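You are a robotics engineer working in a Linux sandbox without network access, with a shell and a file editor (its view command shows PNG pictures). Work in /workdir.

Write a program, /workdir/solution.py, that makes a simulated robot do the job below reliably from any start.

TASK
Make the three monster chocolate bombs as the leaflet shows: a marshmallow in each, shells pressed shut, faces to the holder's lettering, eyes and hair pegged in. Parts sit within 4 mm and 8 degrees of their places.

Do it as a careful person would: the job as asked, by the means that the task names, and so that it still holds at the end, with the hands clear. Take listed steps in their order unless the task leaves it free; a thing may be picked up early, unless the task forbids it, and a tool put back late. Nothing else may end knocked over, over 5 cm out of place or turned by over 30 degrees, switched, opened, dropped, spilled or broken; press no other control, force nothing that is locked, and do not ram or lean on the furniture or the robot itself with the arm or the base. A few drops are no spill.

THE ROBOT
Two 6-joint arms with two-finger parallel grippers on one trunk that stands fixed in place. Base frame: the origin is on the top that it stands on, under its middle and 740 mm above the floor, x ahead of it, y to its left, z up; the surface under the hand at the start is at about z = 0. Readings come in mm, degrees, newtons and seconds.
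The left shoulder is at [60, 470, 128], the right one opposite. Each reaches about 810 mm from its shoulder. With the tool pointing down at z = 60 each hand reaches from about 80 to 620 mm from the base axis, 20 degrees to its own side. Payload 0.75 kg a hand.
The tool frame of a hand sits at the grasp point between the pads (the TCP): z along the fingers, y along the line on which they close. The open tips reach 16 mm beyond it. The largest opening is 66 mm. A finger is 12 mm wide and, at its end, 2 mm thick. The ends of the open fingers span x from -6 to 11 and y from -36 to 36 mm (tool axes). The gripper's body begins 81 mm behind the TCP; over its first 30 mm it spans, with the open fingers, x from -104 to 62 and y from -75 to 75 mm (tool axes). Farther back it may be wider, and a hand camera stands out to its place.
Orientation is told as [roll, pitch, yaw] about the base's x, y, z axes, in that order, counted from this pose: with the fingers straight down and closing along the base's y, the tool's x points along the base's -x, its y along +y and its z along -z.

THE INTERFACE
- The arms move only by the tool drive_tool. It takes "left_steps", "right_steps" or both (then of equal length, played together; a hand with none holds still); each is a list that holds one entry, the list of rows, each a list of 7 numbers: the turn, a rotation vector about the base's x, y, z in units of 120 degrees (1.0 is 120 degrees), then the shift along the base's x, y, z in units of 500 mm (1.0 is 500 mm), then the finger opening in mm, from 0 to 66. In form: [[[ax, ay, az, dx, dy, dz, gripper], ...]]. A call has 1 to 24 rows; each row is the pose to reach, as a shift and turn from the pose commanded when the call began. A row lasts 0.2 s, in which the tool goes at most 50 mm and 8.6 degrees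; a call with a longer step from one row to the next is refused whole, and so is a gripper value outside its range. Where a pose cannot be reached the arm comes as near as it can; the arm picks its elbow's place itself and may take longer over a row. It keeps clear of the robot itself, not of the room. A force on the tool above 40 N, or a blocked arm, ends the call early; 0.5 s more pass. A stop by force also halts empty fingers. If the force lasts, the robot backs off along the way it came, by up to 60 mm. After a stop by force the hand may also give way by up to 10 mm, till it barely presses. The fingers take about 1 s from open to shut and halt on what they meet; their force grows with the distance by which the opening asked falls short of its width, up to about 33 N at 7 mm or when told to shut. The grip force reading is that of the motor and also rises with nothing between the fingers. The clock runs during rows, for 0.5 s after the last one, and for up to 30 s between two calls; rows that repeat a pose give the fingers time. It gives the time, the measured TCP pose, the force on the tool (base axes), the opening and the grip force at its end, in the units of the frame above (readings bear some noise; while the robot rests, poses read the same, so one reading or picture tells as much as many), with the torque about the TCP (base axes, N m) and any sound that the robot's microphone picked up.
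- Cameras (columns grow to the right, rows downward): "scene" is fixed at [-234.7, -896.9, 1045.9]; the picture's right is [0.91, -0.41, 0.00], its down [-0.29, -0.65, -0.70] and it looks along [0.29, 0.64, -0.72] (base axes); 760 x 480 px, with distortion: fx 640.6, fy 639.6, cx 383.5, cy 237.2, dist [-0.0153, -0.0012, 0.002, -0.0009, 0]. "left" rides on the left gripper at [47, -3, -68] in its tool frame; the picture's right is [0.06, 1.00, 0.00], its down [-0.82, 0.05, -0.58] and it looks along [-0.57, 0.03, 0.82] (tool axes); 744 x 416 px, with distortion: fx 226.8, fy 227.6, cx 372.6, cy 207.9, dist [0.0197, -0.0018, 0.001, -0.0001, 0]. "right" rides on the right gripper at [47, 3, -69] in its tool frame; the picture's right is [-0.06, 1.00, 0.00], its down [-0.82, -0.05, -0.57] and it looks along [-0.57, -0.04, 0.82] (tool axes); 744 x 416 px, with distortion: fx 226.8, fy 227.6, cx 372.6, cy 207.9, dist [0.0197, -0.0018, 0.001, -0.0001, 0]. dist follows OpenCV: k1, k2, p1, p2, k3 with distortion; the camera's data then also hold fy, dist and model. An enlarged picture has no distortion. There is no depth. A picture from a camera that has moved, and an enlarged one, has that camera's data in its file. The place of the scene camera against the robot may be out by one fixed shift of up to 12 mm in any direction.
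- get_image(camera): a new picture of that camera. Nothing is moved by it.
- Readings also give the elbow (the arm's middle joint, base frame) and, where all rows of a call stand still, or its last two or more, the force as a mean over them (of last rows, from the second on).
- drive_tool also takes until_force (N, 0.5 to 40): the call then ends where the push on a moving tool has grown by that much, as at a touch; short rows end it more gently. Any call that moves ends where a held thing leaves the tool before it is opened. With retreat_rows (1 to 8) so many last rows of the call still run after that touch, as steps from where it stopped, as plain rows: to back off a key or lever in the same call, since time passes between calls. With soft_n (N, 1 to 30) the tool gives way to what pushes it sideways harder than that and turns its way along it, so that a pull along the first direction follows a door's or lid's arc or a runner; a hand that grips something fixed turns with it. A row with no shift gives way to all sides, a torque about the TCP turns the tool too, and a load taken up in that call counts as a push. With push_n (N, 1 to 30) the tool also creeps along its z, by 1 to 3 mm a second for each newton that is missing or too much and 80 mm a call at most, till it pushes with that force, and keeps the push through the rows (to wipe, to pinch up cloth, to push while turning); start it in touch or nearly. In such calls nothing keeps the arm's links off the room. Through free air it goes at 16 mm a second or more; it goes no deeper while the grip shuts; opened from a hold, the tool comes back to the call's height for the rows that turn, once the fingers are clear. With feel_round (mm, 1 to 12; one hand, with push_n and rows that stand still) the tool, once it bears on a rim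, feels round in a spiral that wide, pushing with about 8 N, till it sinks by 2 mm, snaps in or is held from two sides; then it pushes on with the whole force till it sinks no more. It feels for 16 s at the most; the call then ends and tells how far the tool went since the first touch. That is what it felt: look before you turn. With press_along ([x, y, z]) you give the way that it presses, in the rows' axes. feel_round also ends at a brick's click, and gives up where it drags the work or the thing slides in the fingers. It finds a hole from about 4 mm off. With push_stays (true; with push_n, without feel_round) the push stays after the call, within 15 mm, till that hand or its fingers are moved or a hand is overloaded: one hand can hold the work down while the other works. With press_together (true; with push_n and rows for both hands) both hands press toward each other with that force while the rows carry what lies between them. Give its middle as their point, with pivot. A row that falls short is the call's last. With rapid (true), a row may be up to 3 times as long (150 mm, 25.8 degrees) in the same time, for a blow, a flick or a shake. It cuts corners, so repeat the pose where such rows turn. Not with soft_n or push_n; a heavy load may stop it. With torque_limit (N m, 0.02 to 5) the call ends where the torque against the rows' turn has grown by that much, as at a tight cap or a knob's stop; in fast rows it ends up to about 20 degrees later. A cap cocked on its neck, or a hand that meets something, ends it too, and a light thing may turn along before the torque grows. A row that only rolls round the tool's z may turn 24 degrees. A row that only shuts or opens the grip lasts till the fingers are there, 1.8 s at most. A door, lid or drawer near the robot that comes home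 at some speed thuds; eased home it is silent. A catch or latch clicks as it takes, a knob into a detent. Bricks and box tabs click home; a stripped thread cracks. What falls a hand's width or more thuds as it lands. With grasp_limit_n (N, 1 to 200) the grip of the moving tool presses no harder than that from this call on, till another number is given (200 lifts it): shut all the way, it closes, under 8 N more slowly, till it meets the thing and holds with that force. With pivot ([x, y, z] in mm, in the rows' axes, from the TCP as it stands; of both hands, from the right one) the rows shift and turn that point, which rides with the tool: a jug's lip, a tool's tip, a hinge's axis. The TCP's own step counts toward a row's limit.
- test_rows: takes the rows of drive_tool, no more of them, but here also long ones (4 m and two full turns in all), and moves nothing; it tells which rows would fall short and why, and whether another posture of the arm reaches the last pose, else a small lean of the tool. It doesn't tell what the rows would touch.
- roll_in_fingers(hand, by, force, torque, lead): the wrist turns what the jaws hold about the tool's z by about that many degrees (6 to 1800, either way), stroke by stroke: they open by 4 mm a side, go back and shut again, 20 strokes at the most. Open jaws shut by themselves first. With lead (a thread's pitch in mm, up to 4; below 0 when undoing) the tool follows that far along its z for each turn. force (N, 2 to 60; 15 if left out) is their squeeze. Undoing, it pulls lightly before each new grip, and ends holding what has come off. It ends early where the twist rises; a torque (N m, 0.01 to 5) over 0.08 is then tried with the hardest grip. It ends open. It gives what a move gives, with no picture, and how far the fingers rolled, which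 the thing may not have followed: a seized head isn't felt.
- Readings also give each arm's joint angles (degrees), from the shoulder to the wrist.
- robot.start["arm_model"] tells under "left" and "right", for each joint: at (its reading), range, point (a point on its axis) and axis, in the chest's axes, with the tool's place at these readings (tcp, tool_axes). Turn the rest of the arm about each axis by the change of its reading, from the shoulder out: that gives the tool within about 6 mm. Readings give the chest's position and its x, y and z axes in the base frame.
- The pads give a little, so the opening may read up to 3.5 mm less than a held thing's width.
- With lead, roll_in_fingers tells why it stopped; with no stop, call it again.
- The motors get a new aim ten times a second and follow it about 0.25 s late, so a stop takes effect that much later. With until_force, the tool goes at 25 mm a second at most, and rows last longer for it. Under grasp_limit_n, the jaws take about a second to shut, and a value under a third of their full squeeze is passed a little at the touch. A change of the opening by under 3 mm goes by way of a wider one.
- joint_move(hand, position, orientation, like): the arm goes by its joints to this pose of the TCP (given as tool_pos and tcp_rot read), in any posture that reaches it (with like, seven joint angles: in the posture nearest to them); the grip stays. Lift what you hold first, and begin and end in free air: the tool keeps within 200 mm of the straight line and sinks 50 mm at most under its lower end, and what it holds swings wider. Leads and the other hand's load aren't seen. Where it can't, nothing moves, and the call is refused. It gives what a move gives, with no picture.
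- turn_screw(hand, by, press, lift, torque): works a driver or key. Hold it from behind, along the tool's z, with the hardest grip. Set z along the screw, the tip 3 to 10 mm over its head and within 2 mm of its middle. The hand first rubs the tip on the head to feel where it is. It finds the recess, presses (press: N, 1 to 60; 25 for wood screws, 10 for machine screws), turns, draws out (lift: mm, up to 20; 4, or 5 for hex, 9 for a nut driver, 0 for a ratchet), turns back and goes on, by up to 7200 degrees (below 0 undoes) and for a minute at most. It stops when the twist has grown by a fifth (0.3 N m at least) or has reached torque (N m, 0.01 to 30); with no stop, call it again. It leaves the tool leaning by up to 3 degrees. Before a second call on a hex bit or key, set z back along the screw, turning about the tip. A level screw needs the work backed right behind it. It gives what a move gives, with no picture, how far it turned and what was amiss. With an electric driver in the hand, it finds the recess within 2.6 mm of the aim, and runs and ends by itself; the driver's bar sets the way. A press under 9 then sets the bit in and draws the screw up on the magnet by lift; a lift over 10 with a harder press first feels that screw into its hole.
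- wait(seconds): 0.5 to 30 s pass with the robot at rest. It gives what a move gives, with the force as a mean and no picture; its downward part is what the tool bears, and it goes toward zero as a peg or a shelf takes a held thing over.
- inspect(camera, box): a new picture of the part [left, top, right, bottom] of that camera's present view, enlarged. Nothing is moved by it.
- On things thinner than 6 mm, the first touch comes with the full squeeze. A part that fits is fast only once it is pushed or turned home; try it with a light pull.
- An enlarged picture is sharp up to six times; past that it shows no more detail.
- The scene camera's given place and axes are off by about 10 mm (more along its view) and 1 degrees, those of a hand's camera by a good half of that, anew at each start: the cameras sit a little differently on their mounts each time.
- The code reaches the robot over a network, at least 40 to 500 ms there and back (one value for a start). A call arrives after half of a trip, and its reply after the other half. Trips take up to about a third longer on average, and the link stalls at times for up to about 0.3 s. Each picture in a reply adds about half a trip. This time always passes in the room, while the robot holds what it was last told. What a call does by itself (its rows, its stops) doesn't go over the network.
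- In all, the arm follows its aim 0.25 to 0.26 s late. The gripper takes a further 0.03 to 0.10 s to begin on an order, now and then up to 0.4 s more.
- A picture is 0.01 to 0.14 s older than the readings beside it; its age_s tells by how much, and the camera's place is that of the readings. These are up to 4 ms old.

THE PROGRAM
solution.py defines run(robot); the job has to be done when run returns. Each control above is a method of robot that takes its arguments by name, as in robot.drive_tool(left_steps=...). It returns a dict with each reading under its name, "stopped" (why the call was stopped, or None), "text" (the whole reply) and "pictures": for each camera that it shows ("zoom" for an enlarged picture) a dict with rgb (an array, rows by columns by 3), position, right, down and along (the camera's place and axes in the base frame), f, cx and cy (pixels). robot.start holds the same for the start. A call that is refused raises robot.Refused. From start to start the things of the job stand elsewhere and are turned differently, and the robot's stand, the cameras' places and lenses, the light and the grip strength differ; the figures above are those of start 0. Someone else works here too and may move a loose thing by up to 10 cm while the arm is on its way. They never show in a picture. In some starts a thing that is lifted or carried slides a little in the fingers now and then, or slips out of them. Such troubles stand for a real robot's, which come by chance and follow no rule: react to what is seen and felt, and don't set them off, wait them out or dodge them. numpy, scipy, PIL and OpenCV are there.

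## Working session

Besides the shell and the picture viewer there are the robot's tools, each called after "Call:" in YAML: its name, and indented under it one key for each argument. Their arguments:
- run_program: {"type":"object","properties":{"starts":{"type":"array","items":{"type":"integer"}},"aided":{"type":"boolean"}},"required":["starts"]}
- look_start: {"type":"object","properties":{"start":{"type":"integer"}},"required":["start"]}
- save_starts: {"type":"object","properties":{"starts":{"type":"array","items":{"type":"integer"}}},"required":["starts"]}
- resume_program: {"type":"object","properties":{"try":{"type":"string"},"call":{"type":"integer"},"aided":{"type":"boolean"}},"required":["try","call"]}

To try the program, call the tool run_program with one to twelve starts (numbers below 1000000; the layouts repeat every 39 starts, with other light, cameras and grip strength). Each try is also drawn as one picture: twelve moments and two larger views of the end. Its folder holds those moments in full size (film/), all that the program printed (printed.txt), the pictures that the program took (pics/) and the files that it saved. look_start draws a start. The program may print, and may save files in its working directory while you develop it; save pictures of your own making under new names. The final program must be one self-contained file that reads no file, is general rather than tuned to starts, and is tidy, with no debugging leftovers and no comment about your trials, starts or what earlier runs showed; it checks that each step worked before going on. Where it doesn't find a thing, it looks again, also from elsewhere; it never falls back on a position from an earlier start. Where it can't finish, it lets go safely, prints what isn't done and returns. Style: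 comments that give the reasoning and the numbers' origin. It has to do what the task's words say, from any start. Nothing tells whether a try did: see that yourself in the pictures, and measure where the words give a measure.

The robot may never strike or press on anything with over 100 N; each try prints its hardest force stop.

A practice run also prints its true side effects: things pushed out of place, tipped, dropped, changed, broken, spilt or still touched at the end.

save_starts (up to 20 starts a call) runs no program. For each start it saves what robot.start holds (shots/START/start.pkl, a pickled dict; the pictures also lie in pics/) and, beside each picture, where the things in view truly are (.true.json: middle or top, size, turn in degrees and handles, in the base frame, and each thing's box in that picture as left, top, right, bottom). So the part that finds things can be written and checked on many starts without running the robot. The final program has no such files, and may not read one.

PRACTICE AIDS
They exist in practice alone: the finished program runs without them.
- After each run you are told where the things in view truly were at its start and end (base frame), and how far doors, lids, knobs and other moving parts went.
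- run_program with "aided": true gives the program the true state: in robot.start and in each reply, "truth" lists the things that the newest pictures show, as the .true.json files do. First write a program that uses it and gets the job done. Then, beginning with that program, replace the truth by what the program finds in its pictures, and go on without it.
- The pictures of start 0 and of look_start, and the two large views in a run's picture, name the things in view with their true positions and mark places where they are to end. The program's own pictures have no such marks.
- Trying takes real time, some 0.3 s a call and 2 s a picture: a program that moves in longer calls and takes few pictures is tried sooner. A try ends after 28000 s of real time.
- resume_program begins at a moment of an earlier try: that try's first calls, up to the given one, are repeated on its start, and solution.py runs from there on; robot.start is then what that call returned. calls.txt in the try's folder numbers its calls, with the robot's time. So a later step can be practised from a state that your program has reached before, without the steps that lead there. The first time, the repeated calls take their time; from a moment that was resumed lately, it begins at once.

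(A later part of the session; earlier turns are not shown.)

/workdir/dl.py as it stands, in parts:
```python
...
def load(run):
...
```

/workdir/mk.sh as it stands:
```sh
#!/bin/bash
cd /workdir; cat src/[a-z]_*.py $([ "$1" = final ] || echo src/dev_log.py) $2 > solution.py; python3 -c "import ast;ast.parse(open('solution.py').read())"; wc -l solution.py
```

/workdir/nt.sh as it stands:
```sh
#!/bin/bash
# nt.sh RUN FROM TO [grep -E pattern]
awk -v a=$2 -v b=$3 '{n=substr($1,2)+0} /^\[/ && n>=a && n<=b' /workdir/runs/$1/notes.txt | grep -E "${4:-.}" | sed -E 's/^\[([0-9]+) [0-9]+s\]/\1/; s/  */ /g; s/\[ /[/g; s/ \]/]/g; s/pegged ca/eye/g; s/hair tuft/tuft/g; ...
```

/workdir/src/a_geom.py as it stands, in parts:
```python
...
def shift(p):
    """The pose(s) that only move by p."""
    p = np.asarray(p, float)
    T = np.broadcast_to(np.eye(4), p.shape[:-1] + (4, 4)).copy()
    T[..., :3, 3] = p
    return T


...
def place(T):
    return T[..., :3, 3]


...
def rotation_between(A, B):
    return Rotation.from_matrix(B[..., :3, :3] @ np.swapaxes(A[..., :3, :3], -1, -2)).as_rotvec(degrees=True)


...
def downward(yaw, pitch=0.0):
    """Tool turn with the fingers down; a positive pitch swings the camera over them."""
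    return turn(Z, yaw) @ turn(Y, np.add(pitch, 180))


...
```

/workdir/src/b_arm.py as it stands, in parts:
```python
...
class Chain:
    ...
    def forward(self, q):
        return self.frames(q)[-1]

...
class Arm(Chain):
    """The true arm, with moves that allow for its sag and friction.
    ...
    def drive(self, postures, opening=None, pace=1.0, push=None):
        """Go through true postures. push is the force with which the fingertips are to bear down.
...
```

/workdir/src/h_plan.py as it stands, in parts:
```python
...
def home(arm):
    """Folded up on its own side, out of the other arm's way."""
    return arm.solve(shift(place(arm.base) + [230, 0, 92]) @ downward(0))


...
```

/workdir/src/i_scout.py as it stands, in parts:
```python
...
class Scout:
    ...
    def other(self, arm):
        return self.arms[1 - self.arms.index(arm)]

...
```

```bash
cd /workdir && cat src/j_job.py src/dev_log.py
```

```text
# ---------------------------------------------------------------- the job

# The shells snap shut at 5 to 10 N; the press is repeated harder if that is not heard.
PRESSES = (12, 17, 22)
# Where a peg is tried next if it meets no hole, along and across the camera's line of sight.
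PECKS = np.array([[0, 0], [0, 0], [1.7, 0], [-1.7, 0], [0, 1.5], [0, -1.5]])


def recipe(world):
    """The seats of all parts, in the leaflet's order of steps."""
    # A shell's x is where the mouth goes: toward the lettering, on the holder's -y side.
    bowls = [Seat(world, BOWLS[colour], HOLDER, shift(case + 2.3 * Z) @ turn(Z, -90), 4) for colour, case in zip(COLOURS, CASES)]
    fillings = [Seat(world, MARSHMALLOWS, bowl, shift(9 * Z)) for bowl in bowls]
    faces = [Seat(world, FACES[colour], bowl, shift(BOWL_HEIGHT * Z), LIP, 8) for colour, bowl in zip(COLOURS, bowls)]
    pegs = [Seat(world, kind, face, shift(socket - PEG_LENGTH * Z), PEG_LENGTH, TOUCH)
            for kind, sockets in ((EYES, SOCKETS[:2]), (TUFTS, SOCKETS[2:])) for face in faces for socket in sockets]
    return bowls + fillings + faces + pegs


class Job(Scout):
    """Fills the seats one by one.

    A step that fails raises Trouble and leaves notes for recover(): leads are places where a
    lost part may be, and doubted is a base that did not look as expected.
    """

    def __init__(self, robot):
        super().__init__(robot)
        self.seats, self.leads = recipe(self.world), []
        self.carrier = self.taken_at = self.doubted = self.vouched = None
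        self.upset = False

    def loose(self, kind):
        return [part for part in self.world.parts if part.kind is kind and all(part is not seat.part for seat in self.seats)]

    def seats_on(self, base):
        return [seat for seat in self.seats if seat.base is base]

    def lose(self, part, why, foot=None):
        """Forget a part that is not where it should be, and note where to look for it."""
        point = part.centre
        point[2] = SPOT_HEIGHT + (self.world.floor(point[None])[0] if foot is None else foot)
        self.leads.append(Spot(part.kind.family, point, 1))
        self.world.parts.remove(part)
        self.held = None
        return Trouble(f'the {part.kind.name} {why}')

    # ------------------------------------------------------------ checking

    def match(self, base, view, lean=1.5):
        """Refit a slab, or the shell in a seat with the parts on it masked. False if it is not there."""
        if not isinstance(base, Seat):
            slabs = self.world.slabs
            T, agreement = fit(base, slabs[base], [view], (3, 2, 1.5, 1), np.array([2, 2, 0.3, 0.01, 0.01, 0.2]))
            if agreement > 0.5:
                slabs[base] = shift([*T[:2, 3], slabs[base][2, 3]]) @ turn(Z, heading(T[:3, 0]))
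            return agreement > 0.5
        shell, clear = base.part, view.clear.copy()
        filled = [seat for seat in self.seats_on(base) if seat.part]
        for seat in filled:
            view.hide(apply(seat.part.pose, seat.kind.shape.points), 1)
        upright = tipped_to(shift((base.pose[2, 3] - shell.pose[2, 3]) * Z) @ shell.pose, Z)
        T, agreement = refit(shell.kind, upright, view, [2, 2, 1], [lean, lean, 4] if shell.kind.faced else [0.5, 0.5, 0.01])
        view.clear = clear
        if sound(shell.kind, agreement):
            for seat in filled:
                seat.part.pose = T @ inverse(shell.pose) @ seat.part.pose
            shell.pose = T
        return sound(shell.kind, agreement)

    def recheck(self, seat):
        """Look with free hands at a seated shell, and see which pegs a face really has."""
        shell, views = seat.part, []
        top = apply(shell.pose, [(shell.kind.top + 12) * Z])[0]
        for _ in range(3):
            views.append(self.look_from(top, 12, views, apply(shell.pose, shell.kind.bounds * [1.1, 1.1, 1.5]), 160))
            if self.match(seat, views[-1], 4):
                break
        else:
            return False
        for socket in self.seats_on(seat) * shell.kind.faced:
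            if socket.part and not covered(socket, views[-1]):
                self.lose(socket.part, 'has come out')
                socket.part = None
            elif not socket.part and covered(socket, views[-1]):
                self.world.parts.append(Part(socket.kind, socket.pose))
                socket.take(self.world.parts[-1])
        return True

    def settle_doubt(self, base):
        """Find out what has become of a slab or a seated shell; the holder may have been moved."""
        if base is BOARD:
            self.find_slab(BOARD)
        elif base is HOLDER or not self.recheck(base):
            move = self.find_slab(HOLDER)
            for seat in self.seats:
                if seat.part:
                    seat.part.pose = move @ seat.part.pose
            if base is not HOLDER and not self.recheck(base) and not any(seat.part for seat in self.seats_on(base)):
                part, base.part = base.part, None
                raise self.lose(part, 'has left its place', base.pose[2, 3] + base.kind.foot)
        self.vouched = base

    # ------------------------------------------------------------ picking

    def plan(self, goal):
        """The cheapest first leg for any loose part that suits this seat; detours only where they pay."""
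        parts = self.loose(goal.kind)
        leg = min((first_leg(self.world, self.arms, part, goal, False) for part in parts), key=lambda leg: leg.cost)
        for part in sorted(parts, key=lambda part: part is not leg.part):
            if leg.cost > (8 if part is leg.part else 99):
                leg = first_leg(self.world, self.arms, part, goal, True)
        if not np.isfinite(leg.cost):
            raise self.lose(parts[0], 'cannot be taken as it seems to lie')
        return leg

    def grasp(self, arm, part, tool):
        """Come down on a part and close the fingers. False if they do not hold its width."""
        arm.descend(tool, 1.3)
        if arm.above(tool) < 5:
            arm.grip(0, grasp_limit_n=part.kind.force)
        part.hold = inverse(arm.pose) @ part.pose
        part.hold[1, 3] -= apply(part.hold, [part.kind.middle])[0, 1]
        if self.holding(arm, part):
            return True
        arm.grip(opening_for(part.kind))
        return False

    @staticmethod
    def holding(arm, part):
        """The pads give, so the gap reads up to 3.5 mm less than the width."""
        return -5.5 < arm.gap - part.kind.width < 2

    def pick(self, leg):
        """Take a part as planned, having looked once more where it is."""
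        part, arm, kind = leg.part, leg.arm, leg.part.kind
        foot = apply(part.pose, kind.shape.points)[:, 2].min()
        self.travel(arm, arm.reach(shift(HOVER * Z) @ part.pose @ leg.grasp), opening_for(kind), part)
        if not follow(part, self.look(arm, apply(part.pose, kind.bounds * 1.35))):
            raise self.lose(part, 'is no longer where it was', foot)
        if not self.grasp(arm, part, part.pose @ leg.grasp):
            raise self.lose(part, 'was not between the fingers as it should be', foot)
        self.held, self.carrier, self.taken_at = part, arm, arm.pose
        self.rise(arm)

    def put_back(self):
        """Return the held part to where it came from, to be looked at anew; unless it has fallen."""
        part, arm = self.held, self.carrier
        arm.grip(0)
        if not self.holding(arm, part):
            part.pose = arm.pose @ part.hold
            self.lose(part, 'has slipped')
            return
        self.rise(arm, 15)
        self.travel(arm, arm.reach(shift(HOVER * Z) @ self.taken_at), part=part)
        arm.descend(self.taken_at, 2)
        arm.grip(opening_for(part.kind))
        self.lose(part, 'was put back', apply(part.pose, part.kind.shape.points)[:, 2].min())

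    # ------------------------------------------------------------ placing

    def cheapest(self, arm, tools, opening, part, degrees=100):
        """The least awkward of these tool poses; turning the hand by so many degrees costs 1."""
        costs = working_costs(self.world, arm, tools, opening, part) + norm(rotation_between(arm.pose, tools)) / degrees
        if not np.isfinite(costs.min()):
            raise Trouble(f'the hand finds no room for its work on the {part.kind.name}')
        return tools[costs.argmin()]

    def tool_for(self, arm, seat, degrees):
        """A tool pose that puts the held part on its seat; a round part may take any spin."""
        part, spins = self.held, np.zeros(1)
        if not part.kind.faced:
            spins = level_spins(seat.pose, 7.5) + 90 - heading(part.hold[1, :3])
        target = seat.pose @ turn(Z, spins)
        if part.kind is MARSHMALLOWS and axis_of(arm.pose @ part.hold)[2] < -0.5:
            target = target @ shift(2 * part.kind.middle) @ turn(Y, 180)
        return self.cheapest(arm, target @ inverse(part.hold), opening_for(part.kind, True), part, degrees)

    def stand_off(self, arm, tool, seat):
        """A posture above a tool pose and drawn back, so that the camera sees past the held part."""
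        back = unit(tool[:3, 0] * [1, 1, 0]) * (self.held.kind.width / 2 + 10)
        tools = shift((HOVER + seat.entry - 6) * Z - np.array([1, 0.5, 0])[:, None] * back) @ tool
        points = np.r_[HAND_BODY, finger_points(arm.gap), apply(self.held.hold, self.held.kind.bounds)]
        able = (arm.leeway(arm.solve(tools)) > 0) & (self.world.clearance(apply(tools, points), [self.held]).min(1) > 5)
        return arm.reach(tools[np.argmax(able) if able.any() else -1])

    def surroundings(self, seat):
        """Points that a picture should hold to show a seat and what it belongs to."""
        if isinstance(seat.base, Seat):
            return apply(seat.base.part.pose, seat.base.kind.bounds * 1.1)
        return apply(seat.pose, ring(20 if seat.base is MAT else 65, 0, 12))

    def line_up(self, arm, seat):
        """Bring the held part near a seat, look how it is held and where the seat is; returns the tool's goal."""
        part = self.held
        for _ in range(2):
            tool = self.tool_for(arm, seat, 100)
            self.travel(arm, self.stand_off(arm, tool, seat), part=part)
            view = self.look(arm, np.r_[apply(arm.pose @ part.hold, part.kind.bounds * 1.2), self.surroundings(seat)])
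            if not self.holding(arm, part) or not check_hold(part, view):
                raise Trouble(f'the {part.kind.name} is not in the fingers as it was')
            view.hide(apply(view.tool @ part.hold, part.kind.shape.points), 1)
            if seat.base is not MAT and not self.match(seat.base, view) and seat.base is not self.vouched:
                self.doubted = seat.base
                self.world.mishaps.append(tool)
                raise Trouble(f'the place for the {part.kind.name} is not as it was')
            tool = self.tool_for(arm, seat, 8)
            # What the camera has measured holds only for nearly the same posture.
            if norm(rotation_between(arm.pose, tool)) < 12:
                break
        return tool

    def lead_in(self, arm, seat):
        """Lower the held part into its seat. If it lands on the rim, lift it, look and try again."""
        for peck in PECKS[:None if seat.kind.pegged else 3]:
            tool = self.line_up(arm, seat)
            tool = shift(unit(tool[:3, :2].T * [1, 1, 0]).T @ peck) @ tool
            if seat.force:
                arm.descend(shift((seat.entry + 2) * Z) @ tool, 0.7)
                arm.bear_down(tool, seat.force)
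                self.held.shut = arm.snapped and seat.kind.faced
            else:
                arm.descend(tool, 1.0)
            if self.held.shut or arm.above(tool) < 4.2:
                return
            self.rise(arm)
        self.world.mishaps.append(tool)
        self.doubted = None if seat.base is MAT else seat.base
        raise Trouble(f'the {seat.kind.name} does not go in')

    def put(self, arm, seat):
        """Set the held part on a seat, let go, and look whether it has stayed there."""
        part, kind = self.held, self.held.kind
        self.lead_in(arm, seat)
        arm.grip(opening_for(kind, True))
        self.held, part.pose = None, seat.pose
        self.rise(arm)
        view = self.look(arm, np.r_[apply(part.pose, kind.bounds * 1.35), self.surroundings(seat)])
        if kind.pegged and isinstance(seat.base, Seat):
            if not covered(seat, view):
                self.doubted = seat.base
                raise self.lose(part, 'did not stay in its socket')
        elif not follow(part, view) and not part.shut:
            raise self.lose(part, 'did not stay as it was put', apply(part.pose, kind.shape.points)[:, 2].min())
        if kind is MARSHMALLOWS and isinstance(seat.base, Seat):
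            view.hide(apply(part.pose, kind.shape.points), 1)
            self.match(seat.base, view)

    def working_arm(self, tools, opening, part):
        """The arm and the tool pose, out of these, that suit best."""
        costs = [working_costs(self.world, arm, tools, opening, part).min() + self.parked(arm) for arm in self.arms]
        arm = self.arms[np.argmin(costs)]
        return arm, self.cheapest(arm, tools, opening, part)

    def press_shut(self, face):
        """Press on a face's crown with the closed fingertips till the shells are heard to snap."""
        for force in PRESSES:
            if face.shut:
                break
            turns = downward(*grid(np.arange(0, 360, 15), np.arange(-30, 31, 10)).T)
            arm, tool = self.working_arm(shift(place(face.pose) + (SHELL + 0.5) * Z) @ turns @ shift(-TIP), 2, face)
            self.travel(arm, arm.reach(shift(HOVER * Z) @ tool), 2)
            before = place(face.pose)
            if not follow(face, self.look(arm, apply(face.pose, face.kind.bounds * 1.2))):
                self.world.mishaps.append(tool)
                continue
            tool = shift(place(face.pose) - before) @ tool
            arm.descend(shift(3 * Z) @ tool, 1.0)
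            arm.bear_down(tool, force)
            face.shut = arm.snapped
            self.rise(arm)
        return face.shut

    def straighten(self, seat):
        """Turn a finished bomb in its case till it faces the lettering; the pegs tend to turn it."""
        face = seat.part
        for _ in range(5):
            if not self.recheck(seat):
                self.settle_doubt(seat)
            target = seat.base.pose @ seat.offset
            off, turns = (place(face.pose) - place(target)) * [1, 1, 0], rotation_between(target, face.pose)
            if abs(turns[2]) < 3 and norm(turns[:2]) < 5.5 and norm(off) < 3.5:
                return True
            arm, tool = self.working_arm(face.pose @ grasps(face.kind, np.arange(0, 360, 15)), OPEN, face)
            grasp = inverse(face.pose) @ tool
            self.travel(arm, arm.reach(shift(HOVER * Z) @ tool), OPEN)
            self.match(seat, self.look(arm, apply(face.pose, face.kind.bounds * 1.3)), 4)
            if self.grasp(arm, face, face.pose @ grasp):
                # It is barely lifted, so that it cannot fall.
                spot = place(face.pose) - off * (norm(off) > 2.5) + Z
                arm.drive([arm.reach(shift(spot - place(target)) @ target @ inverse(face.hold))], pace=0.15, push=0)
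                move = arm.pose @ face.hold @ inverse(face.pose)
                arm.grip(OPEN)
                for part in [face] + [socket.part for socket in self.seats_on(seat) if socket.part]:
                    part.pose = move @ part.pose
            self.rise(arm)
        return False

    # ------------------------------------------------------------ the course of the work

    def recover(self):
        """After any trouble: free the hand, take it clear, and look for whatever is in doubt."""
        if self.held:
            self.put_back()
        for arm in self.arms:
            if self.upset and not self.parked(arm):
                self.rise(arm)
        self.upset = False
        if self.doubted:
            base, self.doubted = self.doubted, None
            self.settle_doubt(base)
        while self.leads:
            lead = self.leads.pop()
            if self.lacking(lead.family):
                self.examine(lead)
            if self.lacking(lead.family):
                self.take_stock(self.views_round(lead.point), lead.point)

    def advance(self, goal):
        """One step toward filling a seat: accept a part that sits there, look for one, or move one."""
        if goal.part or not self.ready(goal):
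            return
        parts = self.loose(goal.kind)
        there = next((part for part in parts if part.shut or goal.holds(part)), None)
        if there and (not goal.kind.faced or self.press_shut(there)):
            goal.take(there)
            self.vouched = None
        elif parts:
            leg = self.plan(goal)
            tool = leg.part.pose @ leg.grasp
            try:
                self.pick(leg)
                self.put(leg.arm, leg.seat)
            except Trouble:
                self.world.mishaps.append(tool)
                raise
        else:
            # One of the loose parts may have been taken for something else, so start afresh.
            for kind in KINDS:
                if kind.family == goal.kind.family and self.rounds:
                    self.world.parts = [part for part in self.world.parts if part not in self.loose(kind)]
            self.search_all()

    def ready(self, seat):
        """Whether the earlier steps on this seat's bomb are done."""
        if not isinstance(seat.base, Seat):
            return True
        return bool(seat.base.part) and (not seat.kind.faced or bool(self.seats_on(seat.base)[0].part))

    def attempt(self, step, *arguments):
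        """Do a step with free hands and fresh knowledge; report any trouble and leave it to the next."""
        try:
            self.recover()
            return step(*arguments)
        except Trouble as trouble:
            print('Trouble:', trouble)
            self.upset = True

    def build(self):
        """Fill all seats in order, then true up the bombs. Returns what is left undone."""
        faces, crooked = [seat for seat in self.seats if seat.kind.faced], []
        for _ in range(3):
            for seat in self.seats:
                for _ in range(12):
                    if not seat.part and self.ready(seat) and (self.rounds < 5 or self.leads or self.loose(seat.kind)):
                        self.attempt(self.advance, seat)
            crooked = [seat for seat in faces if seat.part and not self.attempt(self.straighten, seat)]
            if all(seat.part for seat in self.seats) and not crooked:
                break
        return ([f'a {seat.kind.name} is not in place' for seat in self.seats if not seat.part]
                + [f'the {seat.kind.name} is not seen to sit straight' for seat in crooked])

    def leave(self):
        """Let go of anything still held, low down, and fold both arms away."""
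        with suppress(Trouble):
            if self.held:
                self.put_back()
        with suppress(Trouble):
            if self.held:
                self.carrier.descend(shift((self.taken_at[2, 3] - self.carrier.pose[2, 3]) * Z) @ self.carrier.pose, 9)
                self.carrier.grip(OPEN)
        for arm in self.arms:
            with suppress(Trouble):
                self.park(arm)

    def work(self):
        """Do the whole job. Returns what is left undone."""
        while self.rounds < 3:
            views = self.attempt(self.calibrate)
            if views:
                self.attempt(self.take_stock, views)
                return self.build()
            self.rounds += 1
        return ['the holder was not found, so nothing is built']


def run(robot):
    job = Job(robot)
    undone = job.work()
    job.leave()
    print('Not done: ' + '; '.join(undone) if undone else 'All three bombs are made.')


# ================= development only =================
import builtins, pickle, time, traceback, os, json
np.set_printoptions(precision=2, suppress=True, linewidth=220)
class Tap:
    def __init__(s, robot):
        s.robot = robot; s.start = robot.start; s.Refused = robot.Refused; s.f = open('log.pkl', 'wb'); s.notes = open('notes.txt', 'w')
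        s.n = 0; s.clock = robot.start.get('clock', 0); s.t0 = time.time(); s.truth = None; s.fit = 0; s.troubles = 0
    def say(s, *a): s.troubles += a[0] == 'TROUBLE'; builtins.print(f'[{s.n} {s.clock:.0f}s]', *a, file=s.notes, flush=True)
    def dump(s, **k): pickle.dump(dict(k, n=s.n), s.f); s.f.flush()
    def __getattr__(s, name):
        def call(**k):
            assert s.n < 1150 and s.troubles < 16, 'dev limit'
            r = getattr(s.robot, name)(**k); s.n += 1; s.clock = r.get('clock', s.clock); s.truth = r.get('truth'); s.reply = r
            if r.get('stopped'): s.say('STOPPED', r['stopped'][:200])
            more = [l for l in r.get('text', '').split('\n') if l and name == 'drive_tool' and not l.startswith(('left_', 'right_', 'chest', 'clock', 'left joints', 'right joints', 'stops so', 'truth', 'stopped', 'clock'))]
            if more: s.say('TEXT', [m[:200] for m in more])
            return r
        return call
def desc(T): return f'{place(T).round(1)} tilt {angle(axis_of(T), Z):.1f}@{heading(axis_of(T)):.0f} yaw {heading(T[:3, 0]):.0f}'
def spy(owner, name, after=None, before=None):
    old = owner[name] if isinstance(owner, dict) else getattr(owner, name, None)
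    if old is None: return
    def new(*a, **k):
        b = before(*a, **k) if before else None
        r = old(*a, **k)
        if after: after(r, b, *a, **k)
        return r
    owner.__setitem__(name, new) if isinstance(owner, dict) else setattr(owner, name, new)
ARM_KEYS = 'zero_error base mount told_mount finger_mount aim bias opening lead read gap'.split()
def state(job):
    W = job.world
    return dict(slabs={k: W.slabs.get(globals()[k]) for k in ('HOLDER', 'MAT', 'BOARD', 'LEAFLET')}, parts=[(p.kind.name, p.pose, p.shut) for p in W.parts],
                arms=[tuple(getattr(a, k) for k in ARM_KEYS) for a in job.arms], held=job.held and (W.parts.index(job.held), job.held.hold),
                seats=[s.part and W.parts.index(s.part) for s in job.seats])
def restore(job, st):
    W = job.world; KN = {k.name: k for k in KINDS}
    W.slabs.update({globals()[k]: T for k, T in st['slabs'].items()}); W.parts[:] = [Part(KN[n], T) for n, T, _ in st['parts']]
    for p, e in zip(W.parts, st['parts']): p.shut = e[2]
    for a, vals in zip(job.arms, st['arms']): a.__dict__.update(zip(ARM_KEYS, vals))
    for s, i in zip(job.seats, st['seats']): s.part = None if i is None else W.parts[i]
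real_run = run
def run(robot):
    rb = Tap(robot); say = rb.say; G = globals()
    if robot.start.get('clock', 0) > 1:
        path, n = open('/workdir/resume.txt').read().split(); f = open(f'/workdir/runs/{path}/log.pkl', 'rb'); rb.n = int(n)
        rb.start = pickle.load(f)['start']
        while True:
            e = pickle.load(f)
            if e['what'] == 'plan' and e['n'] == rb.n: break
        Job.calibrate = lambda job: restore(job, e['state']) or 1; stock = Job.take_stock
        Job.take_stock = lambda job, views, *a: views == 1 or stock(job, views, *a)
    rb.dump(what='start', start=rb.start)
    def on_look(v, b, job, arm, points=None):
        v.n = rb.n; rb.dump(what='view', hand=arm.hand, jpg=cv2.imencode('.jpg', v.rgb[..., ::-1], [1, 93, cv2.IMWRITE_JPEG_SAMPLING_FACTOR, cv2.IMWRITE_JPEG_SAMPLING_FACTOR_444])[1], f=v.f, centre=v.centre, read=v.read, gap=v.gap, zoom=points is not None, state=state(job), truth=rb.truth)
        if rb.truth and points is not None and any(s.part for s in job.seats):
            say('      truth', *[f"{t['name'][:9]}{np.round(t['centre'], 1)} t{t.get('tilt')} y{t.get('yaw')};" for t in rb.truth if 'centre' in t and 'holder' not in t['name'] and norm(np.subtract(t['centre'], points.mean(0))[:2]) < 42])
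    spy(Job, 'look', on_look)
    def on_drive(r, b, arm, postures, opening=None, pace=1.0, push=None, **k):
        rb.dump(what='drive', hand=arm.hand, before=b, goal=postures[-1] - arm.zero_error, aim=arm.aim, read=arm.read, sag=arm.sag(arm.read), pace=pace, push=push, force=arm.force, bias=arm.bias, ok=r)
        if push is not None: rb.pushes.append(f'{push}>{arm.above(arm.forward(postures[-1])):.1f}/{arm.force[2]:.0f}')
    rb.pushes = []
    spy(Arm, 'drive', on_drive, lambda arm, *a, **k: (arm.read, arm.aim))
    spy(Arm, 'nudge', lambda r, b, arm, miss: rb.dump(what='nudge', miss=miss, moved=apply(arm.pose, [TIP])[0] - b), lambda arm, miss: apply(arm.pose, [TIP])[0])
    spy(Arm, 'descend', lambda r, b, arm, T, *a, **k: say('   descend', rb.n - b, 'miss', arm.miss(T).round(1), 'rot', norm(rotation_between(arm.pose, T)).round(1), 'F', arm.force.round(0), *rb.pushes), lambda *a, **k: (rb.pushes.clear(), rb.n)[1])
    spy(Arm, 'bear_down', lambda r, b, arm, T, f: say('   bear', f, 'miss', arm.miss(T).round(1), 'gap', arm.gap, *rb.pushes, 'SNAP' * arm.snapped), lambda *a, **k: rb.pushes.clear())
    spy(G, 'covered', lambda r, b, seat, view: say('   covered', seat.kind.name, r))
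    spy(Arm, 'grip', lambda r, b, arm, o, **k: o or say('   grip', arm.gap))
    spy(G, 'find_mount', lambda r, b, arm, v: say('mount', arm.hand, round(r, 2), place(arm.mount) - place(arm.told_mount)))
    spy(Job, 'calibrate', lambda r, b, job: say('calibrated', [a.zero_error for a in job.arms], *[desc(T) for T in job.world.slabs.values()]))
    spy(G, 'find_spots', lambda r, b, *a, **k: say('spots', *[f'{s.family}{s.point[:2].astype(int)}{s.strength:.2f}' for s in r]))
    def on_id(r, b, family, point, views, *a):
        say(' id', family, point.round(), len(views), *[f'{k.name}/{angle(axis_of(T), Z):.0f}:{s:.2f}' for s, k, T in r[:3]]); rb.dump(what='identify', family=family, point=point, views=[v.n for v in views], result=[(s, k.name, T) for s, k, T in r])
    spy(G, 'identify', on_id)
    spy(Job, 'examine', lambda r, b, job, spot: [say('  ->', r.kind.name, r.centre.round(1), desc(r.pose).split('] ')[1]) for r in job.world.parts[b:]], lambda job, spot: len(job.world.parts))
    def on_fit(r, b, shape, T, views, *a, **k):
        rb.fit = r[1]; rb.last = r[0]
        if shape in (HOLDER, BOARD) and (len(views) > 1 or views[0].f > 240): say('   slab', round(r[1], 2), 'moved', twist_between(T, r[0]).round(1)); rb.dump(what='slab', kind='HOLDER' if shape is HOLDER else 'BOARD', prior=T, pose=r[0], view=views[0].n, score=r[1])
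    spy(G, 'fit', on_fit)
    def on_refit(r, b, kind, T, view, *a, **k):
        names = [f.name for f in traceback.extract_stack()]
        if 'check_hold' not in names: log_fit('follow' if 'follow' in names else 'base', kind, T, *r, view)
        else: rb.holds.append(r)
    def log_fit(who, kind, T, found, score, view, more=''):
        say('  ', who, kind.name[:12], round(score, 2), 'ok' if sound(kind, score) else 'BAD', more, 'moved', twist_between(T, found).round(1), desc(found)); rb.dump(what=who, kind=kind.name, prior=T, pose=found, view=view.n, score=score)
    spy(G, 'refit', on_refit); rb.holds = []
    def on_hold(r, b, part, view):
        T, s = min(rb.holds, key=lambda h: abs(h[0] - view.tool @ part.hold).sum()) if r else max(rb.holds, key=lambda h: h[1])
        log_fit('hold', part.kind, view.tool @ b, T, s, view, f'gap {view.gap}' + (f' first {rb.holds[0][1]:.2f}' if len(rb.holds) > 1 else '')); rb.holds.clear()
    spy(G, 'check_hold', on_hold, lambda part, view: part.hold)
    def on_plan(leg, b, job, goal):
        T = leg.part.pose @ leg.grasp
        say('PLAN', goal.kind.name, leg.part.centre.round(), f'tilt {angle(axis_of(leg.part.pose), Z):.0f} cost {leg.cost:.1f}', leg.arm.hand, f'lean {angle(axis_of(T), -Z):.0f}', 'to goal' if leg.seat is goal else 'via', desc(leg.seat.pose), f'{time.process_time() - b:.1f}s')
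    spy(Job, 'plan', on_plan, lambda job, goal: (rb.dump(what='plan', state=state(job)), time.process_time())[1])
    G['print'] = lambda *a: (say('TROUBLE' if a[0] == 'Trouble:' else 'RESULT', *[str(x)[:170] for x in a[a[0] == 'Trouble:':]]), a[0] == 'Trouble:' or builtins.print(a[0][:90]))
    for name in ('put_back', 'search_all', 'find_slab', 'settle_doubt', 'straighten', 'recheck'): spy(Job, name, None, lambda *a, name=name: say('DO', name))
    if 'experiment' in G: experiment(rb)
    try:
        real_run(rb)
    except Exception:
        say('CRASH', traceback.format_exc()[-900:]); builtins.print('CRASH', traceback.format_exc()[-100:])
    say('END', f'{time.time() - rb.t0:.0f}s real, {time.process_time():.0f}s cpu')
```

```bash
cd /workdir && ls runs | tail -8; W=190 ./nt.sh 019_start6 200 330
```

```text
015_start9
016_start6
016_start9
018_start6
019_start0
019_start2
019_start21
019_start6
201 truth mm[445 -288 22] t0 y38;
201 follow mm 0.99 ok moved [0.9 -0.3 0.7 -0.1 -0.6 -0] [446.3 -288 12.9] tilt 0.7@171 yaw 0
204 descend 3 miss [0.7 -0.2 0.3] rot 0.1 F [1 0 2]
205 grip 21.3
208 truth oB[290 8 38] t0 y49; mm[309 8 71] t1 y35;
208 hold mm 0.86 ok gap 21.3 moved [-0.4 0.4 -0.1 -0.2 0.8 -0.4] [309.3 7.7 61.5] tilt 0.9@10 yaw -3
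208 base oB 0.94 ok moved [0.2 0.4 0.8 -0.2 -0.1 -0] [290.7 7.6 27.1] tilt 0.2@112 yaw -180
212 descend 4 miss [0 -0.2 0.2] rot 0.4 F [1 1 1]
215 truth oB[290 8 38] t0 y49; mm[290 8 45] t0 y34;
215 follow mm 1 ok moved [0.2 0.4 0.2 0.2 -0.4 0] [290.9 7.9 36.3] tilt 0.4@-170 yaw -180
215 base oB 0.8 ok moved [0.6 0.3 0.7 -0.2 -0.1 -0] [291.2 7.9 27] tilt 0.2@125 yaw -180
215 PLAN mm [196 -350 22] tilt 0 cost 0.1 right lean 7 to goal [290.4 -77.5 35.3] tilt 0.0@0 yaw 180 0.2s
217 truth mm[196 -350 22] t0 y-126;
217 follow mm 1 ok moved [1 -0.1 0.6 -0.1 -0.1 -0] [197.5 -350.1 12.3] tilt 0.2@150 yaw -1
220 descend 3 miss [0.2 1 0.2] rot 0.2 F [0 0 1]
221 grip 20.8
224 truth pB[290 -77 38] t0 y60; mm[310 -76 70] t1 y-129;
224 hold mm 0.88 ok gap 20.8 moved [-0.3 0.3 -0.7 -0.3 -3.6 -0.3] [311 -76.1 59.7] tilt 3.3@168 yaw -3
224 base pB 0.99 ok moved [0.5 0.4 0.5 -0.1 -0 0] [290.9 -77.1 26.8] tilt 0.1@90 yaw 180
227 descend 3 miss [-0.1 -0.5 -0.1] rot 0.5 F [0 -0 2]
230 truth pB[290 -77 38] t0 y60; mm[290 -76 45] t0 y-129;
230 follow mm 1 ok moved [0 0.6 0.3 0.2 -0.4 0] [290.9 -76.5 36.1] tilt 0.4@-160 yaw 180
230 base pB 0.88 ok moved [-0.1 -0 0.3 0 -0.1 -0] [290.8 -77.2 26.6] tilt 0.1@-150 yaw 180
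230 PLAN gF [477 354 25] tilt 26 cost 0.3 left lean 19 to goal [291.3 92.1 49.6] tilt 0.2@-117 yaw -180 0.1s
233 truth
233 follow gF 0.89 ok moved [-0.4 -0.8 0.9 -0.9 -0.2 0.6] [471.6 353.2 15.7] tilt 25.9@1 yaw -29
237 descend 4 miss [0.4 -0.3 1] rot 0.6 F [-2 1 1]
238 grip 53.5
242 truth gB[291 93 38] t0 y-102; mm[291 91 45] t0 y82;
242 hold gF 0.78 ok gap 53.5 moved [0.3 0 0.1 0.3 -0.4 0.6] [259.4 75.5 82.7] tilt 1.1@171 yaw -179
242 base gB 0.77 ok moved [0.7 0.5 0.2 0.1 0.1 -0] [292.1 92.6 26.5] tilt 0.1@-58 yaw -180
245 descend 3 miss [-0.2 -0.3 0.6] rot 0.3 F [1 0 1]
249 TEXT ['heard: snap']
249 bear 8 miss [0.9 0.1 1.2] gap 53.9 0>0.4/2 0>0.6/2 0>0.4/4 3>-1.2/5 SNAP
252 truth gB[291 93 38] t0 y-101; mm[292 92 45] t0 y84;
252 follow gF 0.79 ok moved [0.7 0.4 -0.1 0.6 2 1.2] [292.8 93 49.4] tilt 2.1@-18 yaw -179
252 PLAN oF [111 330 20] tilt 9 cost 0.5 left lean 8 to goal [291.2 8 50] tilt 0.2@125 yaw -180 0.2s
254 truth
254 follow oF 0.75 ok moved [-0.1 -0.2 -0.1 -0.8 -0 -0] [112.3 329.9 7.8] tilt 9.1@177 yaw -9
255 TEXT ["left hand out of reach, approached asFr as the arm can: row 3 (row 3: the arm would meet the robot'sBdy; short by 5 mm and 0 degrees)"]
256 TEXT ["left hand out of reach, approached asFr as the arm can: row 2 (row 2: the arm would meet the robot'sBdy; short by 5 mm and 0 degrees)"]
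257 TEXT ["left hand out of reach, approached asFr as the arm can: row 2 (row 2: the arm would meet the robot'sBdy; short by 7 mm and 0 degrees)"]
258 TEXT ["left hand out of reach, approached asFr as the arm can: row 2 (row 2: the arm would meet the robot'sBdy; short by 6 mm and 1 degrees)"]
258 descend 4 miss [-0 0.7 -19.1] rot 0.5 F [1 1 2]
259 TROUBLE the oF was not between the fingers as it should be
262 truth
262 id o [110 330 13] 1 oF/9:0.85 oB/4:0.40 oB/9:0.35
262 -> oF [110.6 330.2 19.2] tilt 9.0@-178 yaw -9
262 PLAN oF [111 330 19] tilt 9 cost 1.5 left lean 15 to goal [291.2 8 50] tilt 0.2@125 yaw -180 0.2s
265 truth
265 follow oF 0.86 ok moved [-0.5 -0.7 0.1 -0.3 1.2 0.3] [112 329.6 7.8] tilt 7.8@-179 yaw -9
271 descend 6 miss [0.4 -0.7 -20.1] rot 4.1 F [-2 2 0]
272 TROUBLE the oF was not between the fingers as it should be
275 truth
275 id o [110 330 12] 1 oF/8:0.90 oB/16:0.20 oB/31:0.19
275 -> oF [109.8 329.6 19.1] tilt 7.7@-178 yaw -9
275 PLAN oF [110 330 19] tilt 8 cost 1.5 left lean 30 to goal [291.2 8 50] tilt 0.2@125 yaw -180 0.2s
278 truth
278 follow oF 0.83 ok moved [0.6 0.2 -0.3 -0.4 -0.3 -0.3] [112 329.9 7.2] tilt 8.0@178 yaw -9
279 TEXT ["left hand out of reach, approached asFr as the arm can: row 3 (row 3: the arm would meet the robot'sBdy; short by 5 mm and 1 degrees)"]
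280 TEXT ["left hand out of reach, approached asFr as the arm can: row 2 (row 2: the arm would meet the robot'sBdy; short by 5 mm and 1 degrees)"]
281 TEXT ["left hand out of reach, approached asFr as the arm can: row 4 (row 4: the arm would meet the robot'sBdy; short by 3 mm and 0 degrees)"]
283 descend 5 miss [1 -0.3 -43] rot 1.3 F [-0 0 1]
284 TROUBLE the oF was not between the fingers as it should be
288 truth
288 id o [110 330 13] 1 oF/8:0.87 oB/14:0.29 oB/31:0.21
288 -> oF [109.7 329.3 18.6] tilt 7.6@179 yaw -9
288 PLAN oF [110 329 19] tilt 8 cost 2.5 left lean 9 to goal [291.2 8 50] tilt 0.2@125 yaw -180 0.2s
290 truth
290 follow oF 0.8 ok moved [1 0.5 -0.1 -0.4 -0.8 -0.3] [112.3 329.8 7] tilt 8.4@176 yaw -9
295 descend 5 miss [0.3 -0 -41.8] rot 1.1 F [-1 -2 2]
296 TROUBLE the oF was not between the fingers as it should be
299 truth
299 id o [111 330 12] 1 oF/9:0.87 oB/13:0.47 oB/26:0.39
299 -> oF [110.4 330.3 19] tilt 9.0@-178 yaw -9
299 PLAN oF [110 330 19] tilt 9 cost 2.5 left lean 19 to goal [291.2 8 50] tilt 0.2@125 yaw -180 0.2s
302 truth
302 follow oF 0.83 ok moved [0.2 -1.1 0.3 -1.3 1 -0.3] [112.4 329.3 7.8] tilt 8.0@173 yaw -9
309 descend 7 miss [-0 0.1 -41.8] rot 2.5 F [1 -2 1]
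310 TROUBLE the oF was not between the fingers as it should be
314 truth
314 id o [111 329 12] 1 oF/9:0.87 oB/14:0.52 oB/26:0.38
314 -> oF [110.5 330.5 19.2] tilt 8.9@-177 yaw -9
314 PLAN oF [110 330 19] tilt 9 cost 3.2 left lean 44 to goal [291.2 8 50] tilt 0.2@125 yaw -180 0.2s
317 truth
317 follow oF 0.84 ok moved [0.1 -1 0.3 -0.8 0.8 0] [112.3 329.6 7.9] tilt 8.2@177 yaw -9
323 descend 6 miss [0.1 -1 -37.4] rot 4.5 F [0 -1 1]
324 TROUBLE the oF was not between the fingers as it should be
328 truth
328 id o [111 330 12] 1 oF/9:0.83 oB/10:0.33 oB/9:0.29
328 -> oF [110.8 330.6 18.5] tilt 9.0@-178 yaw -9
328 PLAN oF [111 331 19] tilt 9 cost 3.5 left lean 29 to goal [291.2 8 50] tilt 0.2@125 yaw -180 0.2s
330 truth
330 follow oF 0.81 ok moved [-0.2 -0.8 0.3 -0.4 0.6 0.1] [112.4 329.8 7.3] tilt 8.4@179 yaw -9
```

```bash
cd /workdir && sed -n '1,400p' runs/019_start6/notes.txt | grep -n -E "TEXT|STOPPED" | cut -c1-330 | head -20; ls runs/019_start6; grep -n -E "^ *(254|255|256|266|267|268|269|270|271|291|292|293|294|295)[ :.]" runs/019_start6/calls.txt | cut -c1-300
```

```text
124:[249 422s] TEXT ['heard: snap']
131:[255 433s] TEXT ["left hand out of reach, approached as far as the arm can: row 3 (row 3: the arm would meet the robot's body; short by 5.0 mm and 0.0 degrees)"]
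132:[256 434s] TEXT ["left hand out of reach, approached as far as the arm can: row 2 (row 2: the arm would meet the robot's body; short by 5.0 mm and 0.0 degrees)"]
133:[257 435s] TEXT ["left hand out of reach, approached as far as the arm can: row 2 (row 2: the arm would meet the robot's body; short by 7.0 mm and 0.0 degrees)"]
134:[258 436s] TEXT ["left hand out of reach, approached as far as the arm can: row 2 (row 2: the arm would meet the robot's body; short by 6.0 mm and 1.0 degrees)"]
151:[279 476s] TEXT ["left hand out of reach, approached as far as the arm can: row 3 (row 3: the arm would meet the robot's body; short by 5.0 mm and 1.0 degrees)"]
152:[280 478s] TEXT ["left hand out of reach, approached as far as the arm can: row 2 (row 2: the arm would meet the robot's body; short by 5.0 mm and 1.0 degrees)"]
153:[281 479s] TEXT ["left hand out of reach, approached as far as the arm can: row 4 (row 4: the arm would meet the robot's body; short by 3.0 mm and 0.0 degrees)"]
calls.txt
film
film.png
log.pkl
notes.txt
pics
printed.txt
solution.py
254:254 431.8 s inspect
255:255 433.1 s drive_tool
256:256 434.2 s drive_tool
266:266 454.8 s drive_tool
267:267 456.4 s drive_tool
268:268 458.1 s drive_tool
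269:269 459.5 s drive_tool
270:270 460.5 s drive_tool
271:271 461.6 s drive_tool
291:291 499.5 s drive_tool
292:292 501.2 s drive_tool
293:293 502.6 s drive_tool
294:294 503.6 s drive_tool
295:295 504.7 s drive_tool
```

```bash
cd /workdir && W=190 ./nt.sh 019_start2 280 420 'PLAN|TROUBLE|STOPPED|DO|descend|TEXT|grip'
```

```text
281 descend 3 miss [0.4 -0 -0.2] rot 0.3 F [1 0 2]
282 grip 52.8
291 descend 6 miss [-0.2 -0.6 4.7] rot 0.5 F [-1 1 1]
292 TEXT ['heard: snap']
295 PLAN pF [221 406 25] tilt 27 cost 0.5 left lean 7 to goal [351.6 65.3 49.5] tilt 0.1@180 yaw -13 0.1s
299 TEXT ["left hand out of reach, approached asFr as the arm can: row 2 (row 2: the arm would meet the robot'sBdy; short by 5 mm and 0 degrees)"]
300 TEXT ["left hand out of reach, approached asFr as the arm can: row 2 (row 2: the arm would meet the robot'sBdy; short by 6 mm and 0 degrees)"]
301 TEXT ["left hand out of reach, approached asFr as the arm can: row 2 (row 2: the arm would meet the robot'sBdy; short by 6 mm and 0 degrees)"]
301 descend 4 miss [0.3 -0.6 -11.2] rot 0.3 F [2 -0 1]
302 TROUBLE the pF was not between the fingers as it should be
305 PLAN pF [221 405 24] tilt 29 cost 1.6 left lean 9 to goal [351.6 65.3 49.5] tilt 0.1@180 yaw -13 0.1s
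309 TEXT ["left hand out of reach, approached asFr as the arm can: row 1 (row 1: the arm would meet the robot'sBdy; short by 4 mm and 1 degrees)"]
310 TEXT ["left hand out of reach, approached asFr as the arm can: row 2 (row 2: the arm would meet the robot'sBdy; short by 8 mm and 1 degrees)"]
311 TEXT ["left hand out of reach, approached asFr as the arm can: row 3 (row 3: the arm would meet the robot'sBdy; short by 4 mm and 2 degrees)"]
314 descend 6 miss [0.2 0.3 -34.5] rot 2.4 F [0 1 -0]
315 TROUBLE the pF was not between the fingers as it should be
318 PLAN pF [221 407 24] tilt 27 cost 2.1 left lean 13 to goal [351.6 65.3 49.5] tilt 0.1@180 yaw -13 0.2s
327 descend 6 miss [-0.7 -0.5 -38.2] rot 7.4 F [1 1 1]
328 TROUBLE the pF was not between the fingers as it should be
334 PLAN pF [221 406 24] tilt 29 cost 2.2 left lean 24 to goal [351.6 65.3 49.5] tilt 0.1@180 yaw -13 0.1s
344 descend 8 miss [0.6 -0.1 -28.2] rot 5.5 F [-0 1 0]
345 TROUBLE the pF was not between the fingers as it should be
348 PLAN pF [221 407 24] tilt 28 cost 2.6 left lean 8 to goal [351.6 65.3 49.5] tilt 0.1@180 yaw -13 0.1s
356 descend 6 miss [0.2 -0.5 -36] rot 7.6 F [-1 1 0]
357 TROUBLE the pF was not between the fingers as it should be
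380 DO search_all
383 TEXT ['left hand out of reach, approached asFr as the arm can: row 1 (row 1: joint 5 at its end (1 is at the shoulder); short by 21 mm and 0 degrees)']
385 TEXT ['left hand out of reach, approached asFr as the arm can: row 1 (row 1: joint 5 at its end (1 is at the shoulder); short by 21 mm and 1 degrees)']
387 TEXT ['left hand out of reach, approached asFr as the arm can: row 1 (row 1: joint 5 at its end (1 is at the shoulder); short by 21 mm and 0 degrees)']
389 TEXT ['left hand out of reach, approached asFr as the arm can: row 1 (row 1: joint 5 at its end (1 is at the shoulder); short by 22 mm and 2 degrees)']
391 TEXT ['left hand out of reach, approached asFr as the arm can: row 1 (row 1: joint 5 at its end (1 is at the shoulder); short by 22 mm and 2 degrees)']
393 TEXT ['left hand out of reach, approached asFr as the arm can: row 1 (row 1: joint 5 at its end (1 is at the shoulder); short by 23 mm and 3 degrees)']
395 TEXT ['left hand out of reach, approached asFr as the arm can: row 1 (row 1: joint 5 at its end (1 is at the shoulder); short by 21 mm and 2 degrees)']
397 TEXT ['left hand out of reach, approached asFr as the arm can: row 1 (row 1: joint 5 at its end (1 is at the shoulder); short by 22 mm and 3 degrees)']
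398 TEXT ['left hand out of reach, approached asFr as the arm can: row 1 (row 1: joint 5 at its end (1 is at the shoulder); short by 22 mm and 3 degrees)']
400 STOPPED stopped in row 12 (right hand): the arm was blocked (hand on the other arm); the commanded pose is now the measured one
400 TEXT ['right hand out of reach, approached asFr as the arm can: row 11 (row 11: the arm would meet the other arm; short by 11 mm and 1 degrees)']
400 TROUBLE stopped in row 12 (right hand): the arm was blocked (hand on the other arm); the commanded pose is now the measured one
401 TEXT ['left hand out of reach, approached asFr as the arm can: row 3 (row 3: joint 5 at its end (1 is at the shoulder); short by 4 mm and 0 degrees)']
402 TEXT ['left hand out of reach, approached asFr as the arm can: row 1 (row 1: joint 5 at its end (1 is at the shoulder); short by 12 mm and 1 degrees)']
403 DO search_all
405 TEXT ['left hand out of reach, approached asFr as the arm can: row 1 (row 1: joint 5 at its end (1 is at the shoulder); short by 15 mm and 1 degrees)']
407 TEXT ['left hand out of reach, approached asFr as the arm can: row 1 (row 1: joint 5 at its end (1 is at the shoulder); short by 19 mm and 3 degrees)']
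409 TEXT ['left hand out of reach, approached asFr as the arm can: row 1 (row 1: joint 5 at its end (1 is at the shoulder); short by 22 mm and 1 degrees)']
411 TEXT ['left hand out of reach, approached asFr as the arm can: row 1 (row 1: joint 5 at its end (1 is at the shoulder); short by 21 mm and 0 degrees)']
413 TEXT ['left hand out of reach, approached asFr as the arm can: row 1 (row 1: joint 5 at its end (1 is at the shoulder); short by 21 mm and 2 degrees)']
415 TEXT ['left hand out of reach, approached asFr as the arm can: row 1 (row 1: joint 5 at its end (1 is at the shoulder); short by 21 mm and 2 degrees)']
418 TEXT ['left hand out of reach, approached asFr as the arm can: row 1 (row 1: joint 5 at its end (1 is at the shoulder); short by 22 mm and 3 degrees)']
420 TEXT ['left hand out of reach, approached asFr as the arm can: row 1 (row 1: joint 5 at its end (1 is at the shoulder); short by 21 mm and 3 degrees)']
```

```bash
cd /workdir && ls exp shots | head -70 | tr '\n' ' '; cat > t34.py <<'E'
import json,glob,numpy as np
rows=[]
for s in range(39):
    seen={}
    for f in glob.glob(f'shots/{s}/pics/*.true.json'):
        d=json.load(open(f))
        for t in (d if isinstance(d,list) else d.get('things',d)):
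            c=t.get('centre') or t.get('middle')
            if c: seen[(t['name'],tuple(np.round(c,-1)))]=c
    for (n,_),c in seen.items():
        if 'holder' in n or 'board' in n or 'leaflet' in n: continue
        d=min(np.hypot(c[0]-60,c[1]-y) for y in (470,-470)); rows.append((round(d),round(np.hypot(c[0],c[1])),s,n,c))
rows.sort(); print(len(rows))
for r in rows[:22]: print(r)
print()
for r in sorted(rows,key=lambda r:r[1])[:8]: print(r)
print()
for r in rows[-5:]: print(r)
E
python3 t34.py; cat > t35.py <<'E'
import pickle,numpy as np,sys
np.set_printoptions(precision=2,suppress=True,linewidth=200)
for run in sys.argv[1:]:
    f=open(f'runs/{run}/log.pkl','rb'); B=[];L=[]
    try:
        while True:
            e=pickle.load(f)
            if e['what']=='drive' and e['push'] is None: B.append(e['bias']); L.append(e['aim']-e['read']+e['sag'])
    except EOFError: pass
    print(run,'bias max',abs(np.array(B)).max(0),'lag max',abs(np.array(L)).max(0))
E
python3 t35.py 019_start0 019_start21 016_start9 018_start6
```

```text
exp: e2.py e3.py  shots: 0 1 10 11 12 13 14 15 16 17 18 19 2 20 21 22 23 24 25 26 27 28 29 3 30 31 32 33 34 35 36 37 38 4 5 6 7 8 9 585
(132, 356, 38, 'pegged candy eye', [96.0, -343.0, 21.0])
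(153, 377, 31, 'hair tuft', [149.0, -346.0, 24.0])
(162, 364, 18, 'large marshmallow', [146.0, -333.0, 22.0])
(166, 351, 10, 'pegged candy eye', [138.0, -323.0, 21.0])
(168, 383, 3, 'large marshmallow', [170.0, -343.0, 22.0])
(168, 387, 22, 'pegged candy eye', [173.0, -346.0, 21.0])
(171, 421, 9, 'pegged candy eye', [199.0, -371.0, 21.0])
(171, 429, 26, 'large marshmallow', [204.0, -377.0, 22.0])
(172, 394, 34, 'pegged candy eye', [182.0, -349.0, 21.0])
(173, 352, 20, 'pegged candy eye', [146.0, -320.0, 21.0])
(174, 386, 38, 'large marshmallow', [178.0, -342.0, 22.0])
(174, 388, 20, 'pegged candy eye', [180.0, -344.0, 21.0])
(175, 373, 17, 'large marshmallow', [169.0, -333.0, 22.0])
(177, 418, 1, 'pegged candy eye', [203.0, -365.0, 21.0])
(177, 498, 36, 'pegged candy eye', [234.0, -440.0, 7.0])
(178, 341, 36, 'pegged candy eye', [141.0, -311.0, 21.0])
(178, 381, 11, 'pegged candy eye', [178.0, -337.0, 21.0])
(180, 404, 10, 'green bottom shell', [197.0, 353.0, 24.0])
(181, 401, 6, 'large marshmallow', [196.0, -350.0, 22.0])
(182, 320, 37, 'large marshmallow', [118.0, -297.0, 22.0])
(182, 389, 15, 'pegged candy eye', [188.0, -341.0, 21.0])
(184, 350, 33, 'large marshmallow', [156.0, -313.0, 22.0])

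(466, 80, 36, 'hair tuft', [80.0, -4.0, 7.0])
(398, 95, 14, 'hair tuft', [62.0, -72.0, 8.0])
(460, 98, 16, 'pegged candy eye', [97.0, -11.0, 9.0])
(468, 99, 38, 'green bottom shell', [99.0, -4.0, 24.0])
(443, 110, 36, 'pegged candy eye', [106.0, 29.0, 9.0])
(440, 113, 6, 'pegged candy eye', [108.0, -33.0, 9.0])
(454, 117, 31, 'pegged candy eye', [115.0, -19.0, 9.0])
(462, 117, 22, 'hair tuft', [116.0, -11.0, 12.0])

(592, 430, 0, 'large marshmallow', [430.0, 8.0, 22.0])
(596, 469, 32, 'orange bottom shell', [468.0, 35.0, 24.0])
(604, 460, 36, 'pegged candy eye', [460.0, -18.0, 21.0])
(606, 447, 28, 'pegged candy eye', [447.0, -4.0, 21.0])
(607, 490, 12, 'pegged candy eye', [488.0, -40.0, 21.0])
019_start0 bias max [0.78 1.26 2.33 1.64 1.74 2.08] lag max [1.32 1.66 3.11 1.84 2.15 2.  ]
019_start21 bias max [0.67 1.2  1.98 0.48 1.72 0.59] lag max [1.1  1.77 2.61 0.66 1.82 1.13]
016_start9 bias max [0.52 1.39 2.54 0.55 1.32 0.65] lag max [0.82 2.09 3.4  0.85 1.7  1.18]
018_start6 bias max [0.61 1.26 2.12 1.64 1.49 1.64] lag max [0.99 2.06 2.88 1.63 2.05 2.03]
```

```bash
cd /workdir && cat > exp/e4.py <<'E'
def run(robot):
    arm = Arm(robot, 'left'); other = Arm(robot, 'right')
    other.drive([home(other)]); arm.drive([home(arm)])
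    def test(arm, poses):
        start = arm.told.forward(arm.aim); poses = np.array(poses)
        rows = np.c_[rotation_between(start, poses) / 120, (place(poses) - place(start)) / 500, np.full(len(poses), 66)]
        return robot.test_rows(**{arm.hand + '_steps': [rows.tolist()]})
    r = test(arm, [shift([112, 330, z]) @ downward(-60) for z in (200, 150, 100, 80, 60, 40, 20, 10, 100, 200)])
    print(r.keys()); print(r['text'])
    r = test(arm, [shift([212, 330, z]) @ downward(-60) for z in (200, 20)])
    print(r['text'])
    r = test(arm, [shift([60, 0, z]) @ downward(-90) for z in (200, 100, 20)])
    print(r['text'])
    print(robot.start.keys()); print(robot.start['arm_model'].keys(), robot.start['arm_model']['left'])
E
./mk.sh final exp/e4.py
```

```text
1990 solution.py
```

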